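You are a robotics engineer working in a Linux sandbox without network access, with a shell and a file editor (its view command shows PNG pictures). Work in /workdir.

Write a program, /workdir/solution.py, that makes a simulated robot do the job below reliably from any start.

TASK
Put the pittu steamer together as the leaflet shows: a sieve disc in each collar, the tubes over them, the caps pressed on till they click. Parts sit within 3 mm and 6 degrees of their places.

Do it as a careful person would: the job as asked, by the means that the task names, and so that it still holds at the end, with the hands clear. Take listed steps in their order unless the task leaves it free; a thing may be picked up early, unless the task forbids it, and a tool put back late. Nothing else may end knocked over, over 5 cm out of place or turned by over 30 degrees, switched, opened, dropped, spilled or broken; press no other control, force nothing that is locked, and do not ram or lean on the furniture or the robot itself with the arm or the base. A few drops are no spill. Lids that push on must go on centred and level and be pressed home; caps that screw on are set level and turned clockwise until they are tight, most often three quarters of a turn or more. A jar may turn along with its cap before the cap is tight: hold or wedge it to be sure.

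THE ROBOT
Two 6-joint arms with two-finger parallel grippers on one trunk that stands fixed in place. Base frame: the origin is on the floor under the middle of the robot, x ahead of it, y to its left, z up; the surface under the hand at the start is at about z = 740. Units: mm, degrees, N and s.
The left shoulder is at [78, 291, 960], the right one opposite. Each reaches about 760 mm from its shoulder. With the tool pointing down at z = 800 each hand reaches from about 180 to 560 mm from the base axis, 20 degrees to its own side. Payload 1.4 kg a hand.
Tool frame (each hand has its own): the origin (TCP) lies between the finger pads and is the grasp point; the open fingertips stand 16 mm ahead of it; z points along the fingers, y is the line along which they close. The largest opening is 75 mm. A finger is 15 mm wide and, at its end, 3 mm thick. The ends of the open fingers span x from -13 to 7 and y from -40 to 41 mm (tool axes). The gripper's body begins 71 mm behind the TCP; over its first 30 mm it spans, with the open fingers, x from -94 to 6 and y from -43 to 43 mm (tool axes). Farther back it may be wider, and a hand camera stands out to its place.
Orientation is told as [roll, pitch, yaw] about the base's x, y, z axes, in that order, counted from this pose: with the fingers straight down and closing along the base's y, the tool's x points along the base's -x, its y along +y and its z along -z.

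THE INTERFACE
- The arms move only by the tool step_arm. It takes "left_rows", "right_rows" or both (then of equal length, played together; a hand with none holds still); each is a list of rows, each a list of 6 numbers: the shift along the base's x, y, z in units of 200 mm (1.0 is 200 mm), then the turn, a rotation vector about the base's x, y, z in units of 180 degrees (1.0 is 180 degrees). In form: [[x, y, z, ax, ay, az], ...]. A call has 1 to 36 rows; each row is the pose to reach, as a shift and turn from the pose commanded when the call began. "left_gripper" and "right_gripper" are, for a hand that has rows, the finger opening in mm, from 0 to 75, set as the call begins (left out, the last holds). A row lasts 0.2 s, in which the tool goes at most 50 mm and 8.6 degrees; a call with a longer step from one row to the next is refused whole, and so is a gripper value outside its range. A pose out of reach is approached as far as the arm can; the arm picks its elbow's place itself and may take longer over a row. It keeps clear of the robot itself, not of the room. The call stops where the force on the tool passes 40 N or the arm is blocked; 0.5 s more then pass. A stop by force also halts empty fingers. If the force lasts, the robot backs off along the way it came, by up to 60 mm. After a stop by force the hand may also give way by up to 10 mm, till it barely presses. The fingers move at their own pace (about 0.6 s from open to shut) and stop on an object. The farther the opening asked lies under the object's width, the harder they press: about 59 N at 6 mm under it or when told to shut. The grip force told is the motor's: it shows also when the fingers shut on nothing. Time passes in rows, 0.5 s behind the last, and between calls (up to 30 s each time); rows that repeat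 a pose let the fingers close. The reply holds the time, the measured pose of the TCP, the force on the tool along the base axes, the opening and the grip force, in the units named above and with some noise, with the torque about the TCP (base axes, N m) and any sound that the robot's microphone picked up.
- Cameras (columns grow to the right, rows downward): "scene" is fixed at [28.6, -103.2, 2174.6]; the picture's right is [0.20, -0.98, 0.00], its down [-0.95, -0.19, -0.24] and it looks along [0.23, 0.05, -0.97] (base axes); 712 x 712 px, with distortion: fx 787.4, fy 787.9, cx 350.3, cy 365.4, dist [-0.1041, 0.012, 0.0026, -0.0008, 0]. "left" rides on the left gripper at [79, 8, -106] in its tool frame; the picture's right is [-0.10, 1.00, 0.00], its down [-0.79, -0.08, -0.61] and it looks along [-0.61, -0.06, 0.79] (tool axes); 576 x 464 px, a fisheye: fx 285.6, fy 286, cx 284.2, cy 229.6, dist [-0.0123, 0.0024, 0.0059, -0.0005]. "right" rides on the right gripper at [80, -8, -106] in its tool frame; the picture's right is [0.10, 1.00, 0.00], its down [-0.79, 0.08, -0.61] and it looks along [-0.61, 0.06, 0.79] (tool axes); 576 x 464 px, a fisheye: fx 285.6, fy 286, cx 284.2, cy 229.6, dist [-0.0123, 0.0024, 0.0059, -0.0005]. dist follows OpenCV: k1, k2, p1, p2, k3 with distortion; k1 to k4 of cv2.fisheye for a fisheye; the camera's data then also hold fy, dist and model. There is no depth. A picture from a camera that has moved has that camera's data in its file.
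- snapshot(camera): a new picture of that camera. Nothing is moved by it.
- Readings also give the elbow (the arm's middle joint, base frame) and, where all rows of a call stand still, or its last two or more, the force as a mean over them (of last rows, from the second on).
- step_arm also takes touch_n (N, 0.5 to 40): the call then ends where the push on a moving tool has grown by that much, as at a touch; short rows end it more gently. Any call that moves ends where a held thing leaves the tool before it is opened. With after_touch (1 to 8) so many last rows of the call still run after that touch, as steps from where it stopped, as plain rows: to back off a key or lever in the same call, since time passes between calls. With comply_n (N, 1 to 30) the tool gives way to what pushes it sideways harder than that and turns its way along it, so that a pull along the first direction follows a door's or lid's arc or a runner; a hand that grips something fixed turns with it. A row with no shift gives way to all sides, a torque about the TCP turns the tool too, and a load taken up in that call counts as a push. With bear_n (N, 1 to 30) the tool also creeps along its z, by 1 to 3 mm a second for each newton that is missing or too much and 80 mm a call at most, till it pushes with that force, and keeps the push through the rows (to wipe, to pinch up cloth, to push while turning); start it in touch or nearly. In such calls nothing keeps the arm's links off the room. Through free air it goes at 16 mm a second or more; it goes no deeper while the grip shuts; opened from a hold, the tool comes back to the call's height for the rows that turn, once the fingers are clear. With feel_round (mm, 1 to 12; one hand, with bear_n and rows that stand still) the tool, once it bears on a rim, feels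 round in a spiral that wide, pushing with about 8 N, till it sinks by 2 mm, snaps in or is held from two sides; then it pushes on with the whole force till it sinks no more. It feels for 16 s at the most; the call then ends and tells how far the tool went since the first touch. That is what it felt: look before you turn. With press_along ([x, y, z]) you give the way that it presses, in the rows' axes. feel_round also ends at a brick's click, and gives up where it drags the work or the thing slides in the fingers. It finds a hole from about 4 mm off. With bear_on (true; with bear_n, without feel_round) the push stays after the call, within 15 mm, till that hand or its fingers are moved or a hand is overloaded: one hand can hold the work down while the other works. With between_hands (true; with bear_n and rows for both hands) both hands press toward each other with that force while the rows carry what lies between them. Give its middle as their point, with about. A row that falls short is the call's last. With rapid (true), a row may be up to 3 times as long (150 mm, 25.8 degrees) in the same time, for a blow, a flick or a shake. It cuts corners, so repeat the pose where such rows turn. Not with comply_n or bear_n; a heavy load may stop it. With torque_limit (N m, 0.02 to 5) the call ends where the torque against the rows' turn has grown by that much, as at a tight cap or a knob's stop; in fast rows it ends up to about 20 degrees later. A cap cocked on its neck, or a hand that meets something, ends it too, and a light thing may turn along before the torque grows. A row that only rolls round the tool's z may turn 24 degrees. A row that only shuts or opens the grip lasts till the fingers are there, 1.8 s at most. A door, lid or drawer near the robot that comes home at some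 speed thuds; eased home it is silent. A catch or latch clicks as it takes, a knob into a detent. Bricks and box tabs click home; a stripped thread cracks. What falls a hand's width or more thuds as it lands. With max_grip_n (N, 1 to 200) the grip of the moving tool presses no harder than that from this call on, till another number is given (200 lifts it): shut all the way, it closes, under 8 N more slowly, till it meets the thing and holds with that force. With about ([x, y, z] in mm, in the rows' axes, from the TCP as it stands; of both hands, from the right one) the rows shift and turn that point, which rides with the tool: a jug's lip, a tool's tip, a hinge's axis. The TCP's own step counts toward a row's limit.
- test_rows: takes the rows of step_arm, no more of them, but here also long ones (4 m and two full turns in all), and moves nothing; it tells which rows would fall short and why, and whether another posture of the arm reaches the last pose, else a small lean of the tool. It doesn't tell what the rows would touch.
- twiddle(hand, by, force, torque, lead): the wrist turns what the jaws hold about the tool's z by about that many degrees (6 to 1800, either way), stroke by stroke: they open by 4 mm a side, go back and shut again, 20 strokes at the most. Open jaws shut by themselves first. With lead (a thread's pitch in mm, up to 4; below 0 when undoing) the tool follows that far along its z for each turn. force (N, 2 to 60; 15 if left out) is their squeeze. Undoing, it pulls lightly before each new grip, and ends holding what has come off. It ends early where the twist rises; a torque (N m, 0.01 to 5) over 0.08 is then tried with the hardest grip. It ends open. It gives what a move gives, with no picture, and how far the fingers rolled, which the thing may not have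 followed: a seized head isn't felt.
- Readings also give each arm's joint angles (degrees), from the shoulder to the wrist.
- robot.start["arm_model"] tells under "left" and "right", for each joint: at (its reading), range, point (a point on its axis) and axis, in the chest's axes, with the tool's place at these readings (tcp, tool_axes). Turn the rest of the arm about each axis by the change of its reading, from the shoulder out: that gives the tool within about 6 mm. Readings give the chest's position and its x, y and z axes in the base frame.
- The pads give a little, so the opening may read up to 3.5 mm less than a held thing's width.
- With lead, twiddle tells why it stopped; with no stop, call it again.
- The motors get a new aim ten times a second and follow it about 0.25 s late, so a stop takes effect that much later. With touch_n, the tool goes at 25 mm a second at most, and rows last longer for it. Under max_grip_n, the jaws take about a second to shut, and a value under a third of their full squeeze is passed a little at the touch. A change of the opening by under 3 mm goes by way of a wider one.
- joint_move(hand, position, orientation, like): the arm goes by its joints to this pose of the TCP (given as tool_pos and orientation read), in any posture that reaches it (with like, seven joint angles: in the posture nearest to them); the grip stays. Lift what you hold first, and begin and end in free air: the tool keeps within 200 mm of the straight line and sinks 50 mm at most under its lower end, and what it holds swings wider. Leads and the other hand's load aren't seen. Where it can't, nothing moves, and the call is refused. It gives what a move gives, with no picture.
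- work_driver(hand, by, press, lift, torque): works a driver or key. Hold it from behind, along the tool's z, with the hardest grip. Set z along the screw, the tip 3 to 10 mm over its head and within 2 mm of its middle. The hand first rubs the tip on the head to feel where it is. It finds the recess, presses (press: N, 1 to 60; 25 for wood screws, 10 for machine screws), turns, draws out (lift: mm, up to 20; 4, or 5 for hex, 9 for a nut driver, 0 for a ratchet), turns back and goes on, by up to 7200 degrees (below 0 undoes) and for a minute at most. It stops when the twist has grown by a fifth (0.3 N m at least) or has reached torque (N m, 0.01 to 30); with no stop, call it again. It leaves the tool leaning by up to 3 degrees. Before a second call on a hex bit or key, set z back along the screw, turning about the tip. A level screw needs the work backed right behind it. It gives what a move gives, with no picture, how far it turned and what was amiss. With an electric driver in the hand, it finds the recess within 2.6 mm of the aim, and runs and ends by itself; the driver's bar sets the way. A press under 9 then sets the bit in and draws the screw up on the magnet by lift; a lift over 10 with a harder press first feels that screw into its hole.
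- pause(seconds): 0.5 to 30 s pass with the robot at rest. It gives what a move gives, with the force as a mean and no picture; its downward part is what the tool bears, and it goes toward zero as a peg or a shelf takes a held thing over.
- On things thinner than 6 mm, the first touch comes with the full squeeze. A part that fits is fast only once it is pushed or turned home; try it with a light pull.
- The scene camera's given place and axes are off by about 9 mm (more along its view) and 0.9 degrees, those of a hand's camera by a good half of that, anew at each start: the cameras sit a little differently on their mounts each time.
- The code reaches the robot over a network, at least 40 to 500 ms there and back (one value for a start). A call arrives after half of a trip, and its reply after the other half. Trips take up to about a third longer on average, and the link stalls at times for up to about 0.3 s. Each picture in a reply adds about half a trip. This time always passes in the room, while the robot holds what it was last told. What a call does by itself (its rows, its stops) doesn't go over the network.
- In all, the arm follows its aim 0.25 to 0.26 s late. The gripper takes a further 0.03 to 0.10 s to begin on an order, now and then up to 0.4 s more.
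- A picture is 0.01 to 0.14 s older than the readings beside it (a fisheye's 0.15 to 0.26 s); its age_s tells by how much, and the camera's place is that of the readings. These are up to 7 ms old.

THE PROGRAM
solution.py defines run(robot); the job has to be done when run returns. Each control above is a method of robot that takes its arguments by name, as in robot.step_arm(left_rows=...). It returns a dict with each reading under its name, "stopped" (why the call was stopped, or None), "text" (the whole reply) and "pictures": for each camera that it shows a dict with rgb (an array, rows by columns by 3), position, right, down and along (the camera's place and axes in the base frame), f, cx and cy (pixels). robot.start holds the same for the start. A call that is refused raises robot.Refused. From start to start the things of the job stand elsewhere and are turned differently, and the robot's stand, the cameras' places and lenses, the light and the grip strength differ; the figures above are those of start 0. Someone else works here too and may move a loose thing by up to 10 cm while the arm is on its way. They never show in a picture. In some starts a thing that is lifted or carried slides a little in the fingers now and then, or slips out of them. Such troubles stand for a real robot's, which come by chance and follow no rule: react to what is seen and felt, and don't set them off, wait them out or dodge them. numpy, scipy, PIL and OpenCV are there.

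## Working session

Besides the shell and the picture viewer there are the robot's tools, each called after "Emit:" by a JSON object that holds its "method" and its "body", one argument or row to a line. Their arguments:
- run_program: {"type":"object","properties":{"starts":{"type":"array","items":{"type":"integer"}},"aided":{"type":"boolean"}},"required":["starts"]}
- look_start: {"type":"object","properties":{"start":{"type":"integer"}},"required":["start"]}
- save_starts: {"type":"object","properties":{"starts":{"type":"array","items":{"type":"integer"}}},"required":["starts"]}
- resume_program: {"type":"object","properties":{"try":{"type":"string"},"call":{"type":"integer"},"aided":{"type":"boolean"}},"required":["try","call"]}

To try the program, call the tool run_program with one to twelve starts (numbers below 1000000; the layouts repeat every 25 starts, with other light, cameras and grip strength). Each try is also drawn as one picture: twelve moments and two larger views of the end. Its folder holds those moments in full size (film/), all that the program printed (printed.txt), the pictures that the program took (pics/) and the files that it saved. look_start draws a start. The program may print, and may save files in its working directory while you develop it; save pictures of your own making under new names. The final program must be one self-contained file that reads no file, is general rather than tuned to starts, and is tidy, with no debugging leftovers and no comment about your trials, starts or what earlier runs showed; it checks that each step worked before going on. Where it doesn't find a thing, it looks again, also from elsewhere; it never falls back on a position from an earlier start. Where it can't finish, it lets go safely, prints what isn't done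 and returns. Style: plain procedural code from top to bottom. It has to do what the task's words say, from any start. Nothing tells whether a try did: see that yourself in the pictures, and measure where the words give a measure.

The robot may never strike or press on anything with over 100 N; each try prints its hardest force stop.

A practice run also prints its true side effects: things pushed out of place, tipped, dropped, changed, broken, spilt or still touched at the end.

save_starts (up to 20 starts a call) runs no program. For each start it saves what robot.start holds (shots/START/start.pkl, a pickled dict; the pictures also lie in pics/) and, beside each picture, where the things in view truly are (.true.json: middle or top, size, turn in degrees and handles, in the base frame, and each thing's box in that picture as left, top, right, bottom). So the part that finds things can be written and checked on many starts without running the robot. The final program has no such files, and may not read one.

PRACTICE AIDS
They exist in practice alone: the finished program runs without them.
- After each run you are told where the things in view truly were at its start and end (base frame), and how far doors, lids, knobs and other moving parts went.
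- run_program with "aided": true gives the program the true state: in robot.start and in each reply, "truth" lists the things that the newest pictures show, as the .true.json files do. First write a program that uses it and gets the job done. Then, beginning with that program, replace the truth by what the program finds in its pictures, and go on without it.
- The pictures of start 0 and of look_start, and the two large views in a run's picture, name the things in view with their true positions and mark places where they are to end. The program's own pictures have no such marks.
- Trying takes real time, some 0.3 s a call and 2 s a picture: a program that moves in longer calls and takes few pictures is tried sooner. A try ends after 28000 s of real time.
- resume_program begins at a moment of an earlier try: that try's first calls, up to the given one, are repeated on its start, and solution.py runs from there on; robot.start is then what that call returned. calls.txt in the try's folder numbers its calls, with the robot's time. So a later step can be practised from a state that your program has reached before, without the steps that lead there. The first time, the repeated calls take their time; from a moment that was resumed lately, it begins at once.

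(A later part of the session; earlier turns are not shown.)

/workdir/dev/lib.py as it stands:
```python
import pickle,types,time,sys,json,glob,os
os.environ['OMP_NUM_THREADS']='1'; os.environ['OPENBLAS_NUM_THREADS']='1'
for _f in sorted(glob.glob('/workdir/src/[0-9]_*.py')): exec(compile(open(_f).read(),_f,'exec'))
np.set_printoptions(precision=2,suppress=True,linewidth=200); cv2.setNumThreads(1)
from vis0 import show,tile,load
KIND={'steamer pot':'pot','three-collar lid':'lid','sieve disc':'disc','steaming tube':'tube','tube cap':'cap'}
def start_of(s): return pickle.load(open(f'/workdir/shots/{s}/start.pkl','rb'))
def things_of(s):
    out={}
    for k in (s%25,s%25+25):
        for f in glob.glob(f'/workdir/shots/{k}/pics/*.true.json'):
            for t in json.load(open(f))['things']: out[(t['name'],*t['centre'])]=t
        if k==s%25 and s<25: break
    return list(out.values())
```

Emit:
{"method": "run_program", "body": {
  "starts": [4,6,14,22,12],
  "aided": true
}}

```text
start 4: the program ran to its end; ended at 1274 s after 538 calls; force stops 0; side effects: none; picture: runs/013_start4/film.png
truly, at the start (base frame, mm): steamer pot middle [541.0, -10.0, 781.0], turned -95.0 degrees; three-collar lid middle [537.0, 237.0, 753.0], turned 12.0 degrees; sieve disc middle [314.0, 67.0, 751.0], turned 78.0 degrees; steaming tube middle [603.0, -183.0, 802.0], turned -89.0 degrees; sieve disc middle [353.0, 196.0, 751.0], turned -83.0 degrees; steaming tube middle [619.0, -304.0, 802.0], turned 40.0 degrees; sieve disc middle [363.0, 288.0, 751.0], turned 22.0 degrees; steaming tube middle [503.0, -282.0, 802.0], turned -22.0 degrees; tube cap middle [516.0, -193.0, 755.0], turned 81.0 degrees; tube cap middle [385.0, -84.0, 755.0], turned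 -3.0 degrees; tube cap middle [386.0, -181.0, 755.0], turned 28.0 degrees; stove wick middle [360.0, -624.0, 774.0], turned -90.0 degrees; stove wick middle [400.0, -624.0, 774.0], turned -90.0 degrees; stove wick middle [360.0, -660.0, 774.0], turned -90.0 degrees; wide pierced sleeve middle [495.0, -545.0, 778.0], turned -90.0 degrees; stove wick middle [400.0, -660.0, 774.0], turned -90.0 degrees
truly, at the end (base frame, mm): steamer pot middle [400.0, -32.0, 781.0], turned -105.0 degrees; three-collar lid middle [399.0, -33.0, 827.0], turned -44.0 degrees; sieve disc middle [349.0, -21.0, 846.0], turned 72.0 degrees; steaming tube middle [349.0, -20.0, 887.0], turned -98.0 degrees; sieve disc middle [436.0, 5.0, 846.0], turned -102.0 degrees; steaming tube middle [412.0, -83.0, 887.0], turned 112.0 degrees; sieve disc middle [414.0, -83.0, 846.0], turned -21.0 degrees; steaming tube middle [435.0, 4.0, 887.0], turned 14.0 degrees; tube cap middle [349.0, -20.0, 953.0], turned 71.0 degrees; tube cap middle [435.0, 4.0, 953.0], turned 2.0 degrees; tube cap middle [412.0, -83.0, 953.0], turned 60.0 degrees; stove wick middle [360.0, -624.0, 774.0], turned -90.0 degrees; wide pierced sleeve middle [495.0, -545.0, 778.0], turned -90.0 degrees; stove wick middle [400.0, -624.0, 774.0], turned -90.0 degrees; stove wick middle [360.0, -660.0, 774.0], turned -90.0 degrees
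The steamer is put together.

start 6: the program ran to its end; ended at 1557 s after 559 calls; force stops 0; side effects: none; picture: runs/013_start6/film.png
truly, at the start (base frame, mm): steamer pot middle [540.0, -28.0, 781.0], turned -94.0 degrees; three-collar lid middle [595.0, 292.0, 753.0], turned -85.0 degrees; sieve disc middle [369.0, 58.0, 751.0], turned -36.0 degrees; steaming tube middle [649.0, -213.0, 802.0], turned 166.0 degrees; sieve disc middle [431.0, 156.0, 751.0], turned 104.0 degrees; steaming tube middle [608.0, -400.0, 802.0], turned -1.0 degrees; sieve disc middle [442.0, 382.0, 751.0], turned 29.0 degrees; steaming tube middle [507.0, -198.0, 802.0], turned 165.0 degrees; tube cap middle [385.0, -357.0, 755.0], turned -156.0 degrees; tube cap middle [399.0, -252.0, 755.0], turned -128.0 degrees; tube cap middle [521.0, -376.0, 755.0], turned -106.0 degrees; stove wick middle [410.0, -624.0, 774.0], turned -90.0 degrees; stove wick middle [410.0, -660.0, 774.0], turned -90.0 degrees; stove wick middle [450.0, -624.0, 774.0], turned -90.0 degrees; stove wick middle [450.0, -660.0, 774.0], turned -90.0 degrees; stove wick middle [410.0, -696.0, 774.0], turned -90.0 degrees
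truly, at the end (base frame, mm): steamer pot middle [448.0, -46.0, 781.0], turned -108.0 degrees; three-collar lid middle [448.0, -47.0, 827.0], turned -101.0 degrees; sieve disc middle [414.0, -86.0, 846.0], turned -44.0 degrees; steaming tube middle [414.0, -86.0, 887.0], turned -151.0 degrees; sieve disc middle [432.0, 3.0, 846.0], turned 88.0 degrees; steaming tube middle [431.0, 3.0, 887.0], turned 49.0 degrees; sieve disc middle [500.0, -57.0, 846.0], turned -32.0 degrees; steaming tube middle [500.0, -57.0, 887.0], turned -179.0 degrees; tube cap middle [431.0, 3.0, 953.0], turned -107.0 degrees; tube cap middle [500.0, -57.0, 953.0], turned -108.0 degrees; tube cap middle [414.0, -86.0, 953.0], turned -65.0 degrees; stove wick middle [410.0, -624.0, 774.0], turned -90.0 degrees
The steamer is put together.

start 14: the program ran to its end; ended at 884 s after 350 calls; force stops 0; side effects: none; picture: runs/013_start14/film.png
truly, at the start (base frame, mm): steamer pot middle [629.0, 14.0, 781.0], turned -96.0 degrees; three-collar lid middle [652.0, 247.0, 753.0], turned -2.0 degrees; sieve disc middle [437.0, -281.0, 751.0], turned 172.0 degrees; steaming tube middle [639.0, -260.0, 802.0], turned 57.0 degrees; sieve disc middle [494.0, 213.0, 751.0], turned -169.0 degrees; steaming tube middle [775.0, -295.0, 802.0], turned -36.0 degrees; sieve disc middle [473.0, 299.0, 751.0], turned -146.0 degrees; steaming tube middle [528.0, -322.0, 802.0], turned 173.0 degrees; tube cap middle [447.0, -20.0, 755.0], turned 19.0 degrees; tube cap middle [488.0, -171.0, 755.0], turned -41.0 degrees; tube cap middle [435.0, -363.0, 755.0], turned -158.0 degrees; stove wick middle [460.0, -624.0, 774.0], turned -90.0 degrees; stove wick middle [460.0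, -660.0, 774.0], turned -90.0 degrees; stove wick middle [500.0, -624.0, 774.0], turned -90.0 degrees; stove wick middle [460.0, -696.0, 774.0], turned -90.0 degrees; wick block middle [480.0, -660.0, 753.0], turned -90.0 degrees
truly, at the end (base frame, mm): steamer pot middle [488.0, -29.0, 781.0], turned -126.0 degrees; three-collar lid middle [488.0, -30.0, 827.0], turned 22.0 degrees; sieve disc middle [540.0, -38.0, 846.0], turned -163.0 degrees; steaming tube middle [456.0, -71.0, 887.0], turned 38.0 degrees; sieve disc middle [469.0, 18.0, 846.0], turned 168.0 degrees; steaming tube middle [469.0, 18.0, 887.0], turned -58.0 degrees; sieve disc middle [457.0, -72.0, 846.0], turned 170.0 degrees; steaming tube middle [540.0, -37.0, 887.0], turned -156.0 degrees; tube cap middle [469.0, 18.0, 953.0], turned 21.0 degrees; tube cap middle [540.0, -37.0, 953.0], turned -29.0 degrees; tube cap middle [456.0, -71.0, 953.0], turned -119.0 degrees
The steamer is put together.

start 22: the program ran to its end; ended at 1336 s after 510 calls; force stops 0; side effects: none; picture: runs/013_start22/film.png
truly, at the start (base frame, mm): steamer pot middle [571.0, -41.0, 781.0], turned 95.0 degrees; three-collar lid middle [583.0, 260.0, 753.0], turned 88.0 degrees; sieve disc middle [425.0, 79.0, 751.0], turned -94.0 degrees; steaming tube middle [636.0, -256.0, 802.0], turned -34.0 degrees; sieve disc middle [384.0, -25.0, 751.0], turned 2.0 degrees; steaming tube middle [807.0, -377.0, 802.0], turned -115.0 degrees; sieve disc middle [404.0, 332.0, 751.0], turned -45.0 degrees; steaming tube middle [534.0, -271.0, 802.0], turned -18.0 degrees; tube cap middle [406.0, -176.0, 755.0], turned -156.0 degrees; tube cap middle [580.0, -372.0, 755.0], turned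 -105.0 degrees; tube cap middle [396.0, -313.0, 755.0], turned -15.0 degrees; stove wick middle [410.0, -674.0, 774.0], turned -90.0 degrees; stove wick middle [450.0, -674.0, 774.0], turned -90.0 degrees; stove wick middle [410.0, -710.0, 774.0], turned -90.0 degrees; stove wick middle [450.0, -710.0, 774.0], turned -90.0 degrees; wick block middle [430.0, -710.0, 753.0], turned -90.0 degrees
truly, at the end (base frame, mm): steamer pot middle [467.0, -43.0, 781.0], turned 118.0 degrees; three-collar lid middle [467.0, -44.0, 827.0], turned 79.0 degrees; sieve disc middle [416.0, -34.0, 846.0], turned -86.0 degrees; steaming tube middle [483.0, -93.0, 887.0], turned 7.0 degrees; sieve disc middle [484.0, -93.0, 846.0], turned -13.0 degrees; steaming tube middle [415.0, -34.0, 887.0], turned -105.0 degrees; sieve disc middle [501.0, -4.0, 846.0], turned -96.0 degrees; steaming tube middle [500.0, -4.0, 887.0], turned 13.0 degrees; tube cap middle [500.0, -4.0, 953.0], turned -141.0 degrees; tube cap middle [483.0, -93.0, 953.0], turned -71.0 degrees; tube cap middle [415.0, -34.0, 953.0], turned 25.0 degrees
The steamer is put together.

start 12: the program ran to its end; ended at 1328 s after 491 calls; force stops 0; side effects: none; picture: runs/013_start12/film.png
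truly, at the start (base frame, mm): steamer pot middle [465.0, -69.0, 781.0], turned -66.0 degrees; three-collar lid middle [484.0, 231.0, 753.0], turned -107.0 degrees; sieve disc middle [278.0, -33.0, 751.0], turned 111.0 degrees; steaming tube middle [544.0, -272.0, 802.0], turned 89.0 degrees; sieve disc middle [304.0, 155.0, 751.0], turned 125.0 degrees; steaming tube middle [606.0, -371.0, 802.0], turned -112.0 degrees; sieve disc middle [405.0, 402.0, 751.0], turned -55.0 degrees; steaming tube middle [344.0, -432.0, 802.0], turned -41.0 degrees; tube cap middle [476.0, -438.0, 755.0], turned -18.0 degrees; tube cap middle [276.0, -135.0, 755.0], turned 125.0 degrees; tube cap middle [389.0, -303.0, 755.0], turned 12.0 degrees; stove wick middle [310.0, -674.0, 774.0], turned -90.0 degrees; stove wick middle [350.0, -674.0, 774.0], turned -90.0 degrees; wide pierced sleeve middle [445.0, -595.0, 778.0], turned -90.0 degrees; stove wick middle [310.0, -710.0, 774.0], turned -90.0 degrees; stove wick middle [350.0, -710.0, 774.0], turned -90.0 degrees
truly, at the end (base frame, mm): steamer pot middle [465.0, -69.0, 781.0], turned -66.0 degrees; three-collar lid middle [464.0, -69.0, 827.0], turned -143.0 degrees; sieve disc middle [497.0, -110.0, 846.0], turned 85.0 degrees; steaming tube middle [495.0, -110.0, 887.0], turned 109.0 degrees; sieve disc middle [485.0, -21.0, 846.0], turned 95.0 degrees; steaming tube middle [413.0, -75.0, 887.0], turned -92.0 degrees; sieve disc middle [413.0, -76.0, 846.0], turned -120.0 degrees; steaming tube middle [484.0, -20.0, 887.0], turned 17.0 degrees; tube cap middle [484.0, -20.0, 953.0], turned 34.0 degrees; tube cap middle [413.0, -75.0, 953.0], turned 100.0 degrees; tube cap middle [495.0, -110.0, 953.0], turned 36.0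 degrees; wide pierced sleeve middle [445.0, -595.0, 778.0], turned -90.0 degrees; stove wick middle [310.0, -674.0, 774.0], turned -90.0 degrees; stove wick middle [350.0, -674.0, 774.0], turned -90.0 degrees
The steamer is put together.
```

View /workdir/runs/013_start4/film.png

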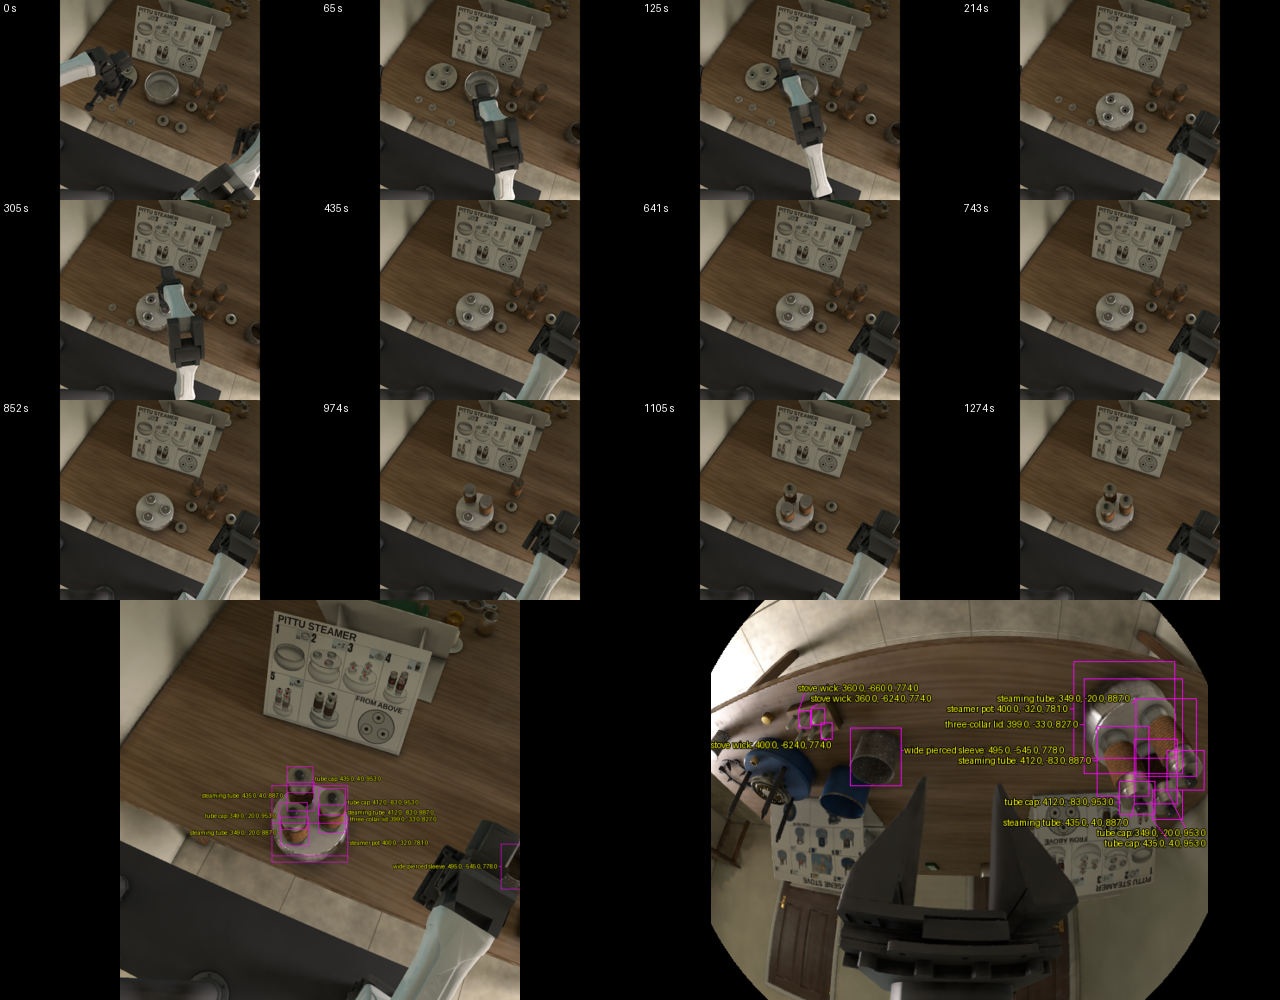

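```bash
cd /workdir && for s in 4 6 14 22 12; do echo "== $s"; grep -E "PLAN|FAILED|LOST|STOPPED|refused|cpu|MISSED" runs/013_start$s/dev.txt | cut -c1-170; echo taps $(grep -c tapped runs/013_start$s/dev.txt); done
```

```text
== 4
[21 57] PLAN cap [387. -85.] -> [ 530. -410.  740.] right lean 18 yaws 33 -13 cost 9 1
[40 108] PLAN pot [543. -12.] -> [398. -38. 740.] right lean 26 yaws 51 38 cost 18 13
[59 160] PLAN lid [541. 235.] -> [402. -33. 814.] left lean 18 yaws 12 -44 cost 5 1
[83 214] PLAN disc [367. 287.] -> [415. -84. 835.] left lean 26 yaws -2 -47 cost 10 2
[90 232]   look l disc* q0.80 s1 t0.9 (3 -1 -1 t1) | tube MISSED q0.22 s0 (2 -3 1 t0)
[104 261] FAILED disc
[107 270] PLAN disc [415. -84.] -> [415. -84. 835.] right lean 18 yaws 31 31 cost 6 1
[128 314] FAILED disc
[130 322] PLAN disc [355. 195.] -> [438.   3. 835.] left lean 18 yaws -20 -38 cost 8 1
[134 335]   look l disc q0.77 s1 (3 -1 -0 t0) | disc MISSED q0.21 s14 (1 -2 1 t0)
[137 340]   look l disc* q0.81 s1 t0.5 (2 -1 -1 t0) | disc MISSED q0.00 s14 (1 -2 1 t0)
[151 370] FAILED disc
[153 378] PLAN disc [437.   2.] -> [438.   3. 835.] right lean 18 yaws 39 39 cost 7 1
[177 435] PLAN disc [414. -85.] -> [415. -84. 835.] right lean 26 yaws 31 31 cost 14 2
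[199 480] FAILED disc
[201 486] PLAN disc [414. -85.] -> [415. -84. 835.] right lean 10 yaws 31 31 cost 21 3
[223 532] FAILED disc
[225 540] PLAN disc [414. -85.] -> [415. -84. 835.] right lean 33 yaws 31 31 cost 28 4
[246 586] PLAN disc [317.  66.] -> [351. -21. 835.] left lean 33 yaws -42 -48 cost 22 4
[266 634] FAILED disc
[268 641] PLAN disc [349. -22.] -> [350. -21. 835.] left lean 18 yaws -48 -48 cost 6 1
[289 683] FAILED disc
[291 691] PLAN disc [350. -22.] -> [350. -21. 835.] right lean 18 yaws 44 44 cost 11 1
[312 736] FAILED disc
[314 743] PLAN disc [350. -21.] -> [350. -21. 835.] right lean 26 yaws 44 44 cost 19 2
[334 783] FAILED disc
[336 791] PLAN disc [349. -22.] -> [350. -21. 835.] left lean 26 yaws -48 -48 cost 24 2
[365 852] PLAN tube [ 504. -283.] -> [437.   3. 825.] right lean 18 yaws 2 39 cost 7 1
[389 911] PLAN tube [ 620. -306.] -> [414. -85. 824.] right lean 26 yaws -1 71 cost 20 8
[414 974] PLAN tube [ 604. -186.] -> [350. -22. 824.] right lean 60 yaws 52 44 cost 37 19
[440 1044] PLAN cap [ 531. -409.] -> [436.   3. 938.] right lean 26 yaws -13 39 cost 5 2
[461 1097]   look r tube q0.59 s12 (1 -0 -0 t0) | tube MISSED q0.19 s3 (2 -2 -0 t0)
[463 1105] PLAN cap [ 387. -182.] -> [413. -85. 938.] right lean 18 yaws 0 31 cost 9 1
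[485 1159] PLAN cap [ 517. -195.] -> [350. -21. 938.] right lean 52 yaws 53 44 cost 50 10
[494 1179]   look r cap* MISSED q0.12 s8 t0.3 (2 -2 1 t0)
[495 1179]   look r cap* MISSED q0.20 s8 t0.3 (2 -2 1 t0)
[498 1193]   look r cap* MISSED q0.24 s8 t0.6 (1 -0 2 t1) | tube q0.78 s2 (1 -1 -0 t0)
[499 1193]   look r cap* MISSED q0.06 s8 t0.6 (1 -0 2 t1) | tube q0.77 s1 (1 -1 -0 t0)
[501 1197]   look r cap* MISSED q0.26 s8 t0.1 (2 0 1 t1) | tube q0.70 s1 (1 -1 -0 t0)
[508 1211]   look r cap* MISSED q0.12 s60 t2.3 (-2 -6 -0 t14) | tube q0.80 s4 (1 -1 -0 t0)
[509 1211]   look r cap* q0.38 s51 t5.7 (-2 -2 -2 t14) | tube q0.79 s3 (1 -1 -0 t0) | cap MISSED q0.27 s0 (1 -1 1 t0)
[515 1224]   look r cap* q0.40 s2 t2.3 (1 -1 -2 t10) | tube q0.78 s2 (1 -1 -0 t0) | cap MISSED q0.28 s0 (1 -2 1 t0) | cap MISSED q0.24 s8 (2 -1 0 t0)
[519 1232]   look r cap* q0.42 s1 t2.0 (1 -1 -2 t9) | tube q0.77 s1 (1 -1 -0 t0) | cap MISSED q0.16 s8 (2 -1 0 t0)
[526 1246]   look r cap* q0.50 s1 t1.5 (2 -1 -3 t7) | tube q0.82 s1 (1 -1 -0 t0) | cap MISSED q0.28 s8 (2 -1 0 t0)
[536 1266]   look r tube q0.81 s1 (1 -1 -0 t0) | cap MISSED q0.30 s1 (1 -1 1 t0) | cap MISSED q0.22 s8 (2 -1 0 t0)
[538 1274] cpu 151.802308545
taps 23
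== 6
[21 67] PLAN pot [540. -28.] -> [446. -46. 740.] right lean 26 yaws 50 33 cost 20 16
[39 122] PLAN lid [595. 293.] -> [448. -45. 814.] left lean 26 yaws 334 -42 cost 8 2
[41 131]   look l lid q0.85 s7 (1 0 -0 t0) | tube MISSED q0.09 s0 (-0 0 0 t0)
[43 136]   look l lid q0.82 s5 (1 0 -0 t0) | tube MISSED q0.28 s1 (-0 -0 0 t0) | tube MISSED q0.08 s0 (-0 0 0 t0)
[68 199] PLAN disc [443. 383.] -> [414. -85. 835.] left lean 26 yaws 12 -47 cost 14 2
[92 265] FAILED disc
[95 276] PLAN disc [414. -84.] -> [500. -56. 835.] right lean 26 yaws 31 29 cost 9 2
[115 328] FAILED disc
[117 337] PLAN disc [431. 157.] -> [432.   4. 835.] left lean 18 yaws -21 -39 cost 15 1
[119 347]   look l disc q0.75 s2 (-0 1 -0 t0) | cap MISSED q0.16 s0 (-0 1 0 t0)
[141 400] FAILED disc
[143 410] PLAN disc [433.   3.] -> [414. -84. 835.] right lean 18 yaws 39 31 cost 13 1
[166 470] FAILED disc
[168 479] PLAN disc [500. -55.] -> [500. -56. 836.] right lean 18 yaws 29 29 cost 17 3
[192 538] FAILED disc
[195 549] PLAN disc [414. -85.] -> [432.   4. 835.] right lean 26 yaws 31 39 cost 19 2
[221 619] PLAN disc [499. -56.] -> [500. -56. 836.] right lean 33 yaws 29 29 cost 23 4
[243 673] FAILED disc
[245 682] PLAN disc [498. -56.] -> [500. -56. 836.] left lean 33 yaws -39 -39 cost 29 4
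[272 754] PLAN disc [369.  59.] -> [414. -85. 835.] left lean 39 yaws -38 -47 cost 23 6
[292 811] FAILED disc
[294 820] PLAN disc [414. -85.] -> [414. -85. 835.] right lean 18 yaws 31 31 cost 6 1
[302 844]   look r disc* q0.64 s2 t1.5 (-2 2 1 t6) | tube MISSED q0.15 s1 (-0 0 0 t0)
[304 847]   look r disc* q0.57 s2 t0.7 (-1 2 1 t6) | lid q0.84 s1 (-0 0 0 t0) | tube MISSED q0.19 s1 (-0 0 0 t0)
[320 885] FAILED disc
[322 893] PLAN disc [414. -85.] -> [414. -85. 835.] left lean 26 yaws -47 -47 cost 14 2
[344 951] FAILED disc
[347 962] PLAN disc [414. -84.] -> [414. -85. 835.] right lean 26 yaws 31 31 cost 19 2
[368 1015] FAILED disc
[370 1023] PLAN disc [414. -85.] -> [414. -85. 835.] right lean 10 yaws 31 31 cost 26 3
[374 1037]   look r disc q0.64 s5 (-2 -0 4 t0) | tube MISSED q0.23 s1 (0 0 0 t0)
[392 1083] PLAN tube [ 507. -197.] -> [500. -56. 825.] right lean 26 yaws 13 29 cost 13 2
[420 1162] PLAN tube [ 607. -399.] -> [432.   4. 825.] right lean 26 yaws -10 39 cost 28 11
[443 1234] PLAN tube [ 649. -213.] -> [414. -85. 824.] right lean 39 yaws 8 51 cost 25 9
[469 1308] PLAN cap [ 398. -251.] -> [500. -56. 939.] right lean 33 yaws 8 29 cost 9 4
[500 1394] PLAN cap [ 384. -356.] -> [431.   4. 939.] right lean 26 yaws -10 39 cost 6 4
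[535 1488] PLAN cap [ 520. -376.] -> [414. -85. 938.] right lean 18 yaws -9 31 cost 1 1
[559 1556] cpu 144.439618339
taps 21
== 14
[21 63] PLAN cap [447. -18.] -> [ 470. -470.  740.] right lean 18 yaws 36 -23 cost 18 1
[41 114] PLAN pot [629.  17.] -> [486. -22. 740.] left lean 39 yaws -6 -37 cost 20 9
[57 156]   look l pot q0.84 s5 (2 1 0 t0) | cap MISSED q0.27 s1 (2 2 1 t0)
[59 164] PLAN lid [651. 250.] -> [488. -28. 814.] left lean 33 yaws 298 -37 cost 33 4
[64 177]   look l lid q0.83 s3 (-1 3 0 t0) | tube MISSED q0.29 s4 (2 3 1 t0)
[68 184]   look l lid* q0.76 s3 t0.9 (-1 3 1 t1) | tube MISSED q0.27 s4 (2 3 1 t0)
[83 222] PLAN disc [ 438. -279.] -> [540. -35. 835.] right lean 33 yaws 3 29 cost 14 4
[107 280] PLAN disc [471. 302.] -> [456. -69. 835.] left lean 26 yaws 0 -43 cost 11 3
[111 292]   look l disc q0.59 s1 (-2 3 -0 t0) | tube MISSED q0.17 s1 (1 3 1 t0)
[132 340] PLAN disc [492. 216.] -> [468.  20. 835.] left lean 18 yaws -11 -34 cost 7 1
[136 351]   look l disc q0.71 s3 (-1 3 -0 t0) | tube MISSED q0.29 s1 (1 3 1 t0)
[154 387] FAILED disc
[156 396] PLAN disc [468.  20.] -> [468.  20. 835.] left lean 26 yaws -35 -35 cost 9 2
[177 443] PLAN tube [ 529. -320.] -> [539. -35. 825.] right lean 33 yaws -2 29 cost 20 5
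[201 505] PLAN tube [ 777. -292.] -> [468.  20. 824.] right lean 68 yaws 21 -2 cost 71 20
[241 609] PLAN tube [ 640. -258.] -> [456. -70. 824.] right lean 75 yaws 69 50 cost 76 20
[246 626]   look r tube q0.74 s3 (1 2 0 t0) | lid MISSED q0.29 s1 (-1 2 0 t0)
[279 707] PLAN cap [ 436. -361.] -> [456. -69. 938.] right lean 26 yaws -9 30 cost 13 2
[304 766]   look s tube MISSED q0.29 s1 (0 2 -0 t0)
[304 766] PLAN cap [ 467. -470.] -> [468.  20. 938.] right lean 33 yaws -23 38 cost 14 6
[328 825] PLAN cap [ 488. -169.] -> [539. -34. 938.] right lean 39 yaws 17 29 cost 23 8
[350 884] cpu 101.438423116
taps 15
== 22
[21 67] PLAN disc [383. -30.] -> [ 470. -430.  740.] right lean 18 yaws 40 -18 cost 19 6
[40 119] PLAN pot [570. -48.] -> [462. -54. 740.] right lean 26 yaws 6 31 cost 18 13
[59 170] PLAN lid [585. 255.] -> [465. -49. 814.] left lean 26 yaws -33 -41 cost 12 2
[62 180]   look l lid q0.80 s6 (2 -5 0 t0) | tube MISSED q0.19 s0 (-1 -7 1 t0)
[64 185]   look l lid q0.77 s3 (3 -6 0 t0) | tube MISSED q0.23 s0 (-1 -8 1 t0)
[68 193]   look l lid* q0.78 s1 t0.8 (2 -4 0 t1) | tube MISSED q0.06 s3 (-2 -7 0 t0) | tube MISSED q0.04 s1 (-3 -9 1 t0)
[72 204]   look l lid* q0.71 s4 t0.1 (-0 -7 1 t0) | pot ? | disc MISSED q0.14 s0 (-3 -8 -0 t0)
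[83 227]   look l pot ? | disc MISSED q0.21 s0 (-3 -8 -0 t0)
[86 237] PLAN disc [ 470. -431.] -> [484. -99. 835.] right lean 18 yaws -18 25 cost 7 1
[108 292] FAILED disc
[110 301] PLAN disc [483. -99.] -> [484. -99. 835.] right lean 26 yaws 25 25 cost 9 2
[131 352] PLAN disc [407. 327.] -> [415. -40. 835.] left lean 18 yaws 4 -44 cost 12 1
[155 410] FAILED disc
[158 421] PLAN disc [414. -40.] -> [501. -11. 835.] right lean 26 yaws 36 33 cost 9 2
[185 484] FAILED disc
[187 493] PLAN disc [500. -10.] -> [501. -11. 836.] left lean 26 yaws -35 -35 cost 18 4
[192 509]   look l disc q0.64 s4 (-1 -5 3 t0) | tube MISSED q0.22 s1 (-2 -7 0 t0)
[199 523]   look l disc* q0.78 s3 t0.0 (-1 -7 1 t3) | lid q0.83 s7 (0 -7 0 t0) | tube MISSED q0.24 s1 (-2 -7 0 t0)
[212 554] PLAN disc [425.  74.] -> [415. -40. 835.] left lean 39 yaws -52 -44 cost 29 6
[214 563]   look l disc q0.71 s2 (0 -5 -0 t0) | cap MISSED q0.29 s0 (-3 -6 0 t0)
[222 580]   look l disc* q0.90 s2 t1.9 (0 -6 -1 t1) | cap MISSED q0.29 s0 (-3 -6 0 t0)
[235 612] FAILED disc
[237 620] PLAN disc [414. -39.] -> [415. -40. 835.] right lean 18 yaws 36 36 cost 6 1
[265 683] FAILED disc
[267 691] PLAN disc [414. -40.] -> [415. -40. 835.] left lean 18 yaws -44 -44 cost 12 1
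[281 726]   look l disc* q0.65 s3 t1.0 (-1 -6 0 t3) | lid q0.85 s2 (-1 -7 1 t0) | cap MISSED q0.29 s0 (-3 -5 0 t0)
[290 745] FAILED disc
[292 754] PLAN disc [415. -39.] -> [415. -39. 835.] left lean 26 yaws -44 -44 cost 19 2
[303 780]   look l disc* q0.62 s1 t0.7 (-1 -5 0 t2) | lid q0.85 s1 (-1 -7 1 t0) | cap MISSED q0.29 s0 (-3 -5 0 t0)
[315 805] FAILED disc
[317 814] PLAN disc [414. -39.] -> [415. -39. 835.] right lean 26 yaws 36 36 cost 24 2
[338 865] PLAN tube [ 532. -278.] -> [500. -10. 825.] right lean 26 yaws 3 33 cost 15 3
[361 926] PLAN tube [ 635. -263.] -> [483. -99. 825.] right lean 33 yaws 4 45 cost 25 10
[386 992] PLAN tube [ 804. -386.] -> [415. -39. 824.] right lean 82 yaws -7 -4 cost 47 25
[398 1026] STOPPED stopped in row 11 (right hand): the held thing left the tool; the commanded pose is now the measured one t: 1026.4
[399 1027]   LOST from the hand tube 0.0
[399 1027] FAILED tube
[402 1038] PLAN tube [ 801. -390.] -> [415. -39. 824.] right lean 75 yaws -7 -4 cost 51 23
[437 1139] PLAN cap [ 577. -380.] -> [483. -99. 939.] right lean 26 yaws -9 25 cost 10 2
[463 1205] PLAN cap [ 393. -319.] -> [416. -39. 939.] right lean 18 yaws -3 36 cost 11 1
[487 1268] PLAN cap [ 405. -182.] -> [500. -10. 939.] right lean 39 yaws 19 33 cost 15 6
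[510 1335] cpu 132.58470278
taps 19
== 12
[21 70] PLAN lid [483. 232.] -> [464. -68. 814.] left lean 26 yaws 13 -22 cost 12 6
[31 99]   look l lid* q0.80 s9 t0.6 (-1 0 1 t1) | pot q0.80 s0 (-1 1 0 t0) | cap MISSED q0.29 s0 (-1 1 1 t0)
[50 145] PLAN disc [277. -33.] -> [ 495. -109.  835.] right lean 18 yaws 51 24 cost 7 1
[69 196] FAILED disc
[71 205] PLAN disc [ 495. -109.] -> [ 495. -109.  835.] right lean 26 yaws 24 24 cost 9 2
[92 260] PLAN disc [304. 156.] -> [484. -19. 835.] right lean 18 yaws 62 34 cost 7 1
[117 322] FAILED disc
[120 332] PLAN disc [482. -20.] -> [483. -19. 835.] right lean 26 yaws 34 34 cost 9 2
[153 414] FAILED disc
[155 423] PLAN disc [405. 403.] -> [412. -74. 835.] left lean 26 yaws 17 -47 cost 16 2
[180 486]   look l lid q0.83 s2 (-1 1 0 t0) | tube MISSED q0.30 s2 (-1 2 0 t0)
[180 486] FAILED disc
[183 497] PLAN disc [411. -73.] -> [411. -74. 835.] right lean 18 yaws 33 33 cost 15 1
[208 555] FAILED disc
[210 563] PLAN disc [484. -19.] -> [483. -19. 836.] left lean 26 yaws -37 -37 cost 18 4
[213 575]   look l disc q0.71 s40 (-3 1 3 t0) | tube MISSED q0.28 s2 (-1 2 0 t0)
[246 676] PLAN disc [411. -74.] -> [411. -74. 835.] right lean 26 yaws 33 33 cost 14 2
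[268 725] FAILED disc
[270 733] PLAN disc [411. -74.] -> [411. -74. 835.] right lean 10 yaws 33 33 cost 21 3
[305 816] FAILED disc
[307 825] PLAN disc [411. -74.] -> [411. -74. 835.] left lean 33 yaws -47 -47 cost 28 4
[311 840]   look l disc q0.59 s4 (-3 1 4 t0) | tube MISSED q0.28 s2 (-0 2 0 t0)
[319 856]   look l disc* q0.65 s4 t0.5 (-2 1 -0 t3) | lid q0.80 s2 (-2 1 0 t0) | tube MISSED q0.29 s1 (-0 2 0 t0)
[330 886] PLAN tube [ 344. -430.] -> [483. -19. 825.] right lean 26 yaws -25 34 cost 13 2
[365 978] PLAN tube [ 544. -270.] -> [ 495. -108.  825.] right lean 18 yaws 3 24 cost 20 14
[392 1051] PLAN tube [ 605. -369.] -> [412. -73. 824.] right lean 39 yaws -7 13 cost 26 10
[415 1120] PLAN cap [ 388. -301.] -> [ 495. -108.  939.] right lean 26 yaws 0 24 cost 7 2
[427 1156]   look r cap* q0.64 s0 t0.5 (-1 3 -0 t0) | tube q0.54 s3 (-1 2 0 t0) | tube MISSED q0.21 s0 (-1 2 -0 t0)
[442 1193] PLAN cap [ 475. -436.] -> [483. -18. 939.] right lean 33 yaws -18 34 cost 8 4
[465 1256] PLAN cap [ 275. -134.] -> [412. -73. 938.] right lean 18 yaws 58 33 cost 4 1
[491 1328] cpu 131.406780975
taps 22
```

```bash
cd /workdir && for s in 4 6 14 22 12; do echo "== $s"; grep -E "PLAN|sits|FAILED" runs/013_start$s/dev.txt | awk '/PLAN/{k=$4; l=$0; sub(/.*lean /,"",l); split(l,a," "); lean=a[1]} /sits/{print k, lean, $0}' | cut -c1-120; done | grep -v '^disc' ; for s in 4 14; do grep -E "PLAN|sits|FAILED" runs/013_start$s/dev.txt | awk '/PLAN/{k=$4; l=$0; sub(/.*lean /,"",l); split(l,a," "); lean=a[1]} /sits/{print k, lean, $0}' | grep '^disc'; done
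```

```text
== 4
lid 18 [81 205]   sits [ 0.01 -0.04  0.01 -0.09 -0.04 -0.01] 0.89
tube 18 [386 901]   sits [ 0.34  0.04  1.63  0.47 -0.68 -0.  ] 0.61
tube 26 [412 967]   sits [-0.29 -0.22  1.63  0.74 -0.11  0.  ] 0.64
tube 60 [438 1036]   sits [ 1.41  1.58  0.32  1.27 -1.18 -0.01] 0.67
cap 26 [461 1097]   sits [-0.2  -0.02 -0.12 -0.24  0.77  0.  ] 0.77
cap 18 [483 1151]   sits [-0.29 -0.09 -0.06 -0.21  0.78  0.  ] 0.83
cap 52 [536 1266]   sits [ 1.68 -1.08  1.15 -3.81 -2.54  0.  ] 0.49
== 6
lid 26 [65 188]   sits [ 0.05 -0.04  0.16 -0.08 -0.13 -0.03] 0.85
tube 26 [418 1153]   sits [ 0.06 -0.03  0.93  0.16 -0.32  0.  ] 0.69
tube 26 [441 1224]   sits [-0.09 -0.02  0.66  0.13 -0.18  0.  ] 0.73
tube 39 [467 1301]   sits [-0.01 -0.04  0.32  0.04 -0.01  0.  ] 0.68
cap 33 [498 1386]   sits [ 0.33  0.12 -0.82 -0.4   0.24  0.  ] 0.66
cap 26 [533 1479]   sits [ 0.39  0.36 -1.06 -0.27  0.13 -0.  ] 0.85
cap 18 [557 1547]   sits [-0.14  0.01  0.04 -0.55  0.53 -0.  ] 0.89
== 14
lid 33 [81 213]   sits [-0.12 -0.02  0.2  -0.09 -0.06 -0.07] 0.79
tube 33 [199 497]   sits [ 0.49  0.25  0.53  0.24 -0.51 -0.  ] 0.61
tube 68 [238 599]   sits [ 0.75  0.18  0.26  0.02 -1.03 -0.  ] 0.63
tube 75 [276 696]   sits [ 0.77  1.15  0.34  0.73 -0.43 -0.  ] 0.63
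cap 26 [302 759]   sits [-0.23 -0.02 -0.29 -0.11  0.84  0.  ] 0.74
cap 33 [325 816]   sits [-0.11 -0.1  -0.05 -0.18  0.4   0.  ] 0.76
cap 39 [348 876]   sits [-0.62 -0.5   0.16 -0.38  0.61 -0.  ] 0.62
== 22
lid 26 [83 227]   sits [ 0.12 -0.2  -0.05 -0.18 -0.03  0.04] 0.84
tube 26 [358 916]   sits [ 0.03  0.14  0.81  0.2  -0.29  0.  ] 0.77
tube 33 [384 985]   sits [-0.29 -0.46  0.43  0.08 -0.06 -0.  ] 0.74
tube 75 [434 1128]   sits [ 2.03  0.04  0.24 -0.09 -1.41 -0.01] 0.71
cap 26 [461 1198]   sits [ 0.2   0.13 -0.49 -0.53  0.76  0.  ] 0.73
cap 18 [485 1260]   sits [-0.26 -0.17  0.04 -0.66  0.56  0.  ] 0.8
cap 39 [508 1327]   sits [ 0.17  0.28 -0.59 -0.13  0.4  -0.  ] 0.67
== 12
lid 26 [47 134]   sits [-0.33  0.2   0.38 -0.03 -0.06  0.01] 0.84
tube 26 [362 967]   sits [ 0.02  0.28  0.62  0.26 -0.2  -0.  ] 0.63
tube 18 [390 1042]   sits [ 0.12  0.45  1.97  0.83 -0.77  0.  ] 0.47
tube 39 [413 1111]   sits [ 0.22  0.01  0.23  0.02 -0.26 -0.  ] 0.63
cap 26 [440 1185]   sits [-0.35  0.04  0.04  0.2   0.9  -0.  ] 0.65
cap 33 [463 1248]   sits [ 0.24  0.2  -0.54 -0.35  0.36 -0.  ] 0.67
cap 18 [489 1319]   sits [ 0.25  0.22 -0.49 -0.33  0.4  -0.  ] 0.82
disc 26 [104 261]   sits [-0.53 -0.11  3.76 -4.19 -2.58 -0.  ] 0.73
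disc 18 [128 314]   sits [-0.85 -1.58  3.3   2.05 -2.91  0.  ] 0.74
disc 18 [151 370]   sits [-1.18  0.63  3.84 -1.44 -2.9   0.  ] 0.73
disc 18 [174 426]   sits [-0.57 -0.78  2.66  1.55 -2.98  0.  ] 0.67
disc 26 [199 480]   sits [-0.89 -0.85  3.24 -0.24 -1.99  0.  ] 0.72
disc 10 [223 532]   sits [-0.66 -0.78  2.95  2.37 -4.81  0.  ] 0.83
disc 33 [244 580]   sits [-0.61 -0.44  2.57  0.44 -1.33  0.  ] 0.69
disc 33 [266 634]   sits [-2.38  2.12  4.44 -0.89 -0.22  0.  ] 0.61
disc 18 [289 683]   sits [-0.77  0.28  2.84 -3.97 -3.99  0.  ] 0.73
disc 18 [312 736]   sits [-0.03 -0.11  2.34  3.77 -3.08  0.  ] 0.69
disc 26 [334 783]   sits [-0.99 -0.95  3.44  1.06 -0.87  0.01] 0.71
disc 26 [363 844]   sits [-2.87  3.08  4.67 -5.78 -4.34  0.  ] 0.73
disc 33 [105 272]   sits [-0.06 -0.49  2.26  1.27 -1.81 -0.  ] 0.72
disc 26 [129 330]   sits [ 0.03 -0.07  3.07 -2.55 -2.19  0.  ] 0.72
disc 18 [154 387]   sits [-0.66  0.86  3.35 -2.52 -3.75  0.  ] 0.68
disc 26 [175 435]   sits [ 1.29 -0.09  0.94 -0.04 -2.96 -0.  ] 0.71
```

```bash
cd /workdir && sed -n '/PLAN disc \[367/,/PLAN disc \[355/p' runs/013_start4/dev.txt | grep -v glide | cut -c1-200; cat tools/crop.py tools/mont.py; ls runs/013_start4 | head -30; ls runs/013_start4/pics | head
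```

```text
[83 214] PLAN disc [367. 287.] -> [415. -84. 835.] left lean 26 yaws -2 -47 cost 10 2
[83 214]   route 1 527 13 1
[85 222]   look l disc q0.75 s3 (4 -1 -0 t0)
[87 226]   look l disc q0.64 s1 (4 -1 -0 t0)
[87 226]   settle 0 [-1.14 -0.29 -0.48] 0.38
[88 228]   gripped 10.5 [ 0.94 -0.13  0.37 -0.05 -0.01  0.27]
[90 232]   look l disc* q0.80 s1 t0.9 (3 -1 -1 t1) | tube MISSED q0.22 s0 (2 -3 1 t0)
[90 232]   route 2 859 23 5
[93 241]   look l disc* q0.72 s3 t0.7 (2 -1 2 t1) | lid q0.88 s2 (2 -1 0 t0)
[95 244]   look l disc* q0.55 s2 t0.4 (1 -1 1 t1) | lid q0.85 s7 (2 -2 0 t0)
[95 244]   line 0 [ 2.42 -1.39] gap 7.4 tilt 0.51 0.08
[96 246]   line 1 [ 1.61 -0.88] gap 7.7 tilt 0.32 0.14
[97 248]   line 2 [-0.51 -0.28] gap 8.1 tilt 0.17 0.01
[98 251]   tapped [0. 0.] [-0.15  0.96  0.81]
[100 255]   pushed 5 [-0.82  0.52  0.04] False
[104 261]   look l lid q0.84 s5 (2 -2 0 t0)
[104 261]   sits [-0.53 -0.11  3.76 -4.19 -2.58 -0.  ] 0.73
[104 261] FAILED disc
[104 261]   route 1 830 13 1
[107 270]   look s 
[107 270] PLAN disc [415. -84.] -> [415. -84. 835.] right lean 18 yaws 31 31 cost 6 1
[107 270]   route 2 693 13 5
[109 280]   look r disc q0.66 s13 (0 -2 4 t0)
[111 284]   look r disc q0.72 s2 (0 -3 3 t0)
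[111 284]   settle 0 [-0.33  0.75 -2.13] 0.82
[112 286]   gripped 10.3 [ 0.38 -0.63  2.26 -0.68  0.4  -0.22]
[114 289]   look r disc* q0.68 s2 t2.1 (1 -1 1 t2)
[114 289]   route 1 99 23 1
[116 291]   look r disc* q0.72 s1 t0.0 (1 -1 1 t4) | lid q0.84 s4 (1 -1 0 t0)
[118 295]   look r disc* q0.75 s2 t0.3 (2 -0 1 t4) | lid q0.79 s1 (1 -1 0 t0)
[118 295]   line 0 [1.9  1.09] gap 10.4 tilt 1.21 0.76
[119 297]   line 1 [-0.74 -0.88] gap 10.9 tilt 0.61 0.84
[120 299]   line 2 [0.01 0.85] gap 10.5 tilt 0.9 0.76
[121 301]   line 3 [0.22 0.5 ] gap 10.6 tilt 0.86 0.76
[122 305]   tapped [0. 0.] [-0.03 -0.82  1.86]
[124 308]   pushed 5 [-0.08 -0.72  1.18] False
[128 314]   look r lid q0.83 s4 (2 -1 0 t0)
[128 314]   sits [-0.85 -1.58  3.3   2.05 -2.91  0.  ] 0.74
[128 314] FAILED disc
[128 314]   route 2 713 13 9
[130 322]   look s 
[130 322] PLAN disc [355. 195.] -> [438.   3. 835.] left lean 18 yaws -20 -38 cost 8 1
import sys, cv2, numpy as np
# out ncols scale file,x,y,w,h ...
out=sys.argv[1]; nc=int(sys.argv[2]); sc=float(sys.argv[3]); ims=[]
for a in sys.argv[4:]:
    f,x,y,w,h=a.split(','); x,y,w,h=map(int,(x,y,w,h))
    i=cv2.imread(f)[y:y+h,x:x+w].astype(np.float32)
    i=np.clip(i*235/np.percentile(i,99.5),0,255).astype(np.uint8)
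    ims.append(cv2.resize(i,None,fx=sc,fy=sc,interpolation=cv2.INTER_CUBIC)[::-1,::-1] if 'scene' not in f else cv2.resize(i,None,fx=sc,fy=sc,interpolation=cv2.INTER_CUBIC))
h=max(i.shape[0] for i in ims); w=max(i.shape[1] for i in ims); nr=(len(ims)+nc-1)//nc
M=np.zeros((nr*h,nc*w,3),np.uint8)
for k,i in enumerate(ims): M[k//nc*h:k//nc*h+i.shape[0],k%nc*w:k%nc*w+i.shape[1]]=i
cv2.imwrite(out,M)
import sys, cv2, numpy as np
out=sys.argv[1]; nc=int(sys.argv[2]); sc=float(sys.argv[3]); fs=sys.argv[4:]
ims=[cv2.imread(f) for f in fs]
ims=[cv2.resize(i,None,fx=sc,fy=sc,interpolation=cv2.INTER_AREA if sc<1 else cv2.INTER_CUBIC) for i in ims]
h=max(i.shape[0] for i in ims); w=max(i.shape[1] for i in ims)
nr=(len(ims)+nc-1)//nc
M=np.zeros((nr*h,nc*w,3),np.uint8)
for k,(i,f) in enumerate(zip(ims,fs)):
    cv2.putText(i,'/'.join(f.split('/')[-3:]).replace('pics/',''),(4,14),0,0.45,(0,255,255),1)
    M[k//nc*h:k//nc*h+i.shape[0],k%nc*w:k%nc*w+i.shape[1]]=i
cv2.imwrite(out,M)
calls.txt
dev.txt
film
film.png
log.pkl
map.png
o008.jpg
o010.jpg
o012.jpg
o015.jpg
o017.jpg
o019.jpg
o021.jpg
o023.jpg
o025.jpg
o028.jpg
o031.jpg
o038.jpg
o040.jpg
o043.jpg
o045.jpg
o048.jpg
o050.jpg
o057.jpg
o059.jpg
o061.jpg
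o063.jpg
o067.jpg
o069.jpg
o071.jpg
000_left.json
000_left.png
000_right.json
000_right.png
000_scene.json
000_scene.png
004_left.json
004_left.png
005_right.json
005_right.png
```

```bash
cd /workdir && cat dev/replay.py dev/r3.py; ls runs/013_start4/pics | sed -n 20,70p | tr '\n' ' '; python tools/mont.py view/a.png 2 0.6 runs/013_start4/o104.jpg runs/013_start4/o128.jpg
```

```text
"""Replays the vision and the filter over a recorded run."""
import lib
from lib import *
from PIL import Image
VERB=[0]; np.set_printoptions(precision=2,suppress=True,linewidth=220)
def log(*a,level=1):
    if level<=VERB[0]: print(*a)
lib.log=log
SEAT=dict(lid=74.,disc=21.,tube=10.,cap=114.)
def load_run(run):
    d=f'/workdir/runs/{run}'; L=pickle.load(open(d+'/log.pkl','rb'))
    if os.path.exists(d+'/start.pkl'):
        st=pickle.load(open(d+'/start.pkl','rb'))
        for c,p in st['pictures'].items(): p['rgb']=np.array(Image.open(f'{d}/pics/000_{c}.png').convert('RGB'))
    else: st=start_of(int(run.split('start')[1]))
    files=sorted([f for f in glob.glob(d+'/pics/*.png') if not os.path.basename(f).startswith('000')],key=lambda f:int(os.path.basename(f).split('_')[0]))
    snaps=[i for i,(n,k,r) in enumerate(L) if n=='snapshot']
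    return st,L,dict(zip(snaps,files))
def true_foot(part,truth):
    T=[t for t in truth or [] if KIND.get(t['name'])==part['kind']]
    if not T: return None
    h=SHAPES[part['kind']]['height']/2; m=carry(part_pose(part),UP*h)
    t=min(T,key=lambda t:norm(m-t['centre']))
    return m-t['centre'],t['tilt']
def replay(run,on_shot,upto=10**9):
    st,L,files=load_run(run)
    class R: pass
    r=R(); r.start=st; job=begin(r)
    for hand in SIDE: fit_mount(job,prepare(job,hand,st['pictures'][hand],True))
    for i,(n,k,rep) in enumerate(L[:upto]):
        if n=='snapshot':
            c=k['camera']; pic=dict(rep['pictures'][c],rgb=np.array(Image.open(files[i]).convert('RGB')))
            on_shot(job,i+1,c,pic,rep.get('truth')); continue
        if 'left_tool_pos' not in rep: continue
        hand=next((h for h in SIDE if h+'_gripper' in k),None); arm=job['arms'].get(hand)
        if hand and k[hand+'_gripper']>0 and arm['held'] is not None:
            part=arm['held']; foot=part_pose(part)[:3,3]
            seats=[(None,foot)] if foot[2]<TABLE+15 else [(p,UP*SEAT[part['kind']]+c) for p in known(job,dict(lid='pot',disc='lid',tube='lid',cap='tube')[part['kind']]) for c in (COLLARS if p['kind']=='lid' else [np.zeros(3)])]
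            let_go(job,arm,min(seats,key=lambda s:norm(seat_pose(s)[:3,3]-foot)))
        note(job,rep)
        if hand and k[hand+'_gripper']==0 and arm['held'] is None and arm['opening']>2:
            tool=tool_pose(arm); part=min([p for p in known(job) if p['arm'] is None and not any(q['seat'] and q['seat'][0] is p for q in known(job))],key=lambda p:abs(norm(p['pose'][:2,3]-tool[:2,3])-GRIPS[p['kind']]['out']))
            y=(inv(tool)@part['pose'])[1,3]
            take_hold(job,arm,part,-np.sign(y) if GRIPS[part['kind']]['out'] else 0)
    return job
def draw(job,shot,rgb,name):
    im=np.clip(rgb[:,:,::-1]*(100/np.median(rgb)),0,255).astype(np.uint8); im=cv2.resize(im,None,fx=2,fy=2,interpolation=cv2.INTER_CUBIC)
    shot['pose']=camera_pose(job,shot['camera'])
    for part in known(job):
        marks=marks_of(shot,part['kind'],part_pose(part),blockers_of(job,part))[0]
        for u in pixels(shot,marks[marks[:,7]==0,:3]): cv2.circle(im,(int((u[0]*2+.5)*8),int((u[1]*2+.5)*8)),10,(0,255,0) if part['arm'] is None else (0,0,255),-1,cv2.LINE_AA,3)
    cv2.imwrite(name,im[::-1,::-1] if shot['camera']!='scene' else im)
from replay import *
R={}
def on_shot(job,i,c,pic,truth):
    if i<7 and c!='scene': fit_mount(job,prepare(job,c,pic,True)); return
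    shot=prepare(job,c,pic)
    for part in sorted(known(job),key=lambda p:p['arm'] is None):
        if part['kind']=='pot' and i>45: continue
        if part['kind']=='disc' and part['seat']: continue
        if track(job,shot,part,slack_of(part,1.0)) and part['kind']=='tube' and c!='scene' and part['arm'] is None:
            shot['pose']=camera_pose(job,c); pose=part['pose']; eye=carry(inv(pose),shot['pose'][:3,3]); sp=norm(eye[:2])
            if sp>260: continue
            out=[]
            for r,z in ((27.5,90),(29.7,30.1),(25.3,125),(27.4,2.5)):
                o=circle(np.arctan2(eye[1],eye[0])+np.linspace(-.7,.7,9)); pts=o*r+UP*z
                n=np.cross(np.cross(UP,o),eye-pts); n/=norm(n,axis=1)[:,None]; n*=np.sign(n[:,2:])
                m=np.c_[carry(pose,pts),n@pose[:3,:3].T,[(RIDGE if z<5 else EDGE,0)]*9]
                if sample(shot['mask'],pixels(shot,m[:,:3])).min()<.9: out.append('   -   '); continue
                f,sc,d=find_edges(shot,m,5); out.append('%5.1f/%.1f'%(np.median(f/sc),d.mean()))
            print(i,'span %.0f eye z %.0f elev90 %.0f'%(sp,eye[2],np.degrees(np.arctan2(eye[2]-90,sp-28))),*out)
    if i<20: discover(job,shot)
replay(sys.argv[1],on_shot)
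018_right.png 021_right.json 021_right.png 023_right.json 023_right.png 026_scene.json 026_scene.png 029_right.json 029_right.png 031_right.json 031_right.png 035_right.json 035_right.png 039_right.json 039_right.png 048_right.json 048_right.png 051_scene.json 051_scene.png 055_right.json 055_right.png 057_right.json 057_right.png 061_right.json 061_right.png 064_right.json 064_right.png 072_right.json 072_right.png 075_scene.json 075_scene.png 077_left.json 077_left.png 080_left.json 080_left.png 084_left.json 084_left.png 087_left.json 087_left.png 089_left.json 089_left.png 100_left.json 100_left.png 103_scene.json 103_scene.png 105_left.json 105_left.png 108_left.json 108_left.png 111_left.json 111_left.png 
```

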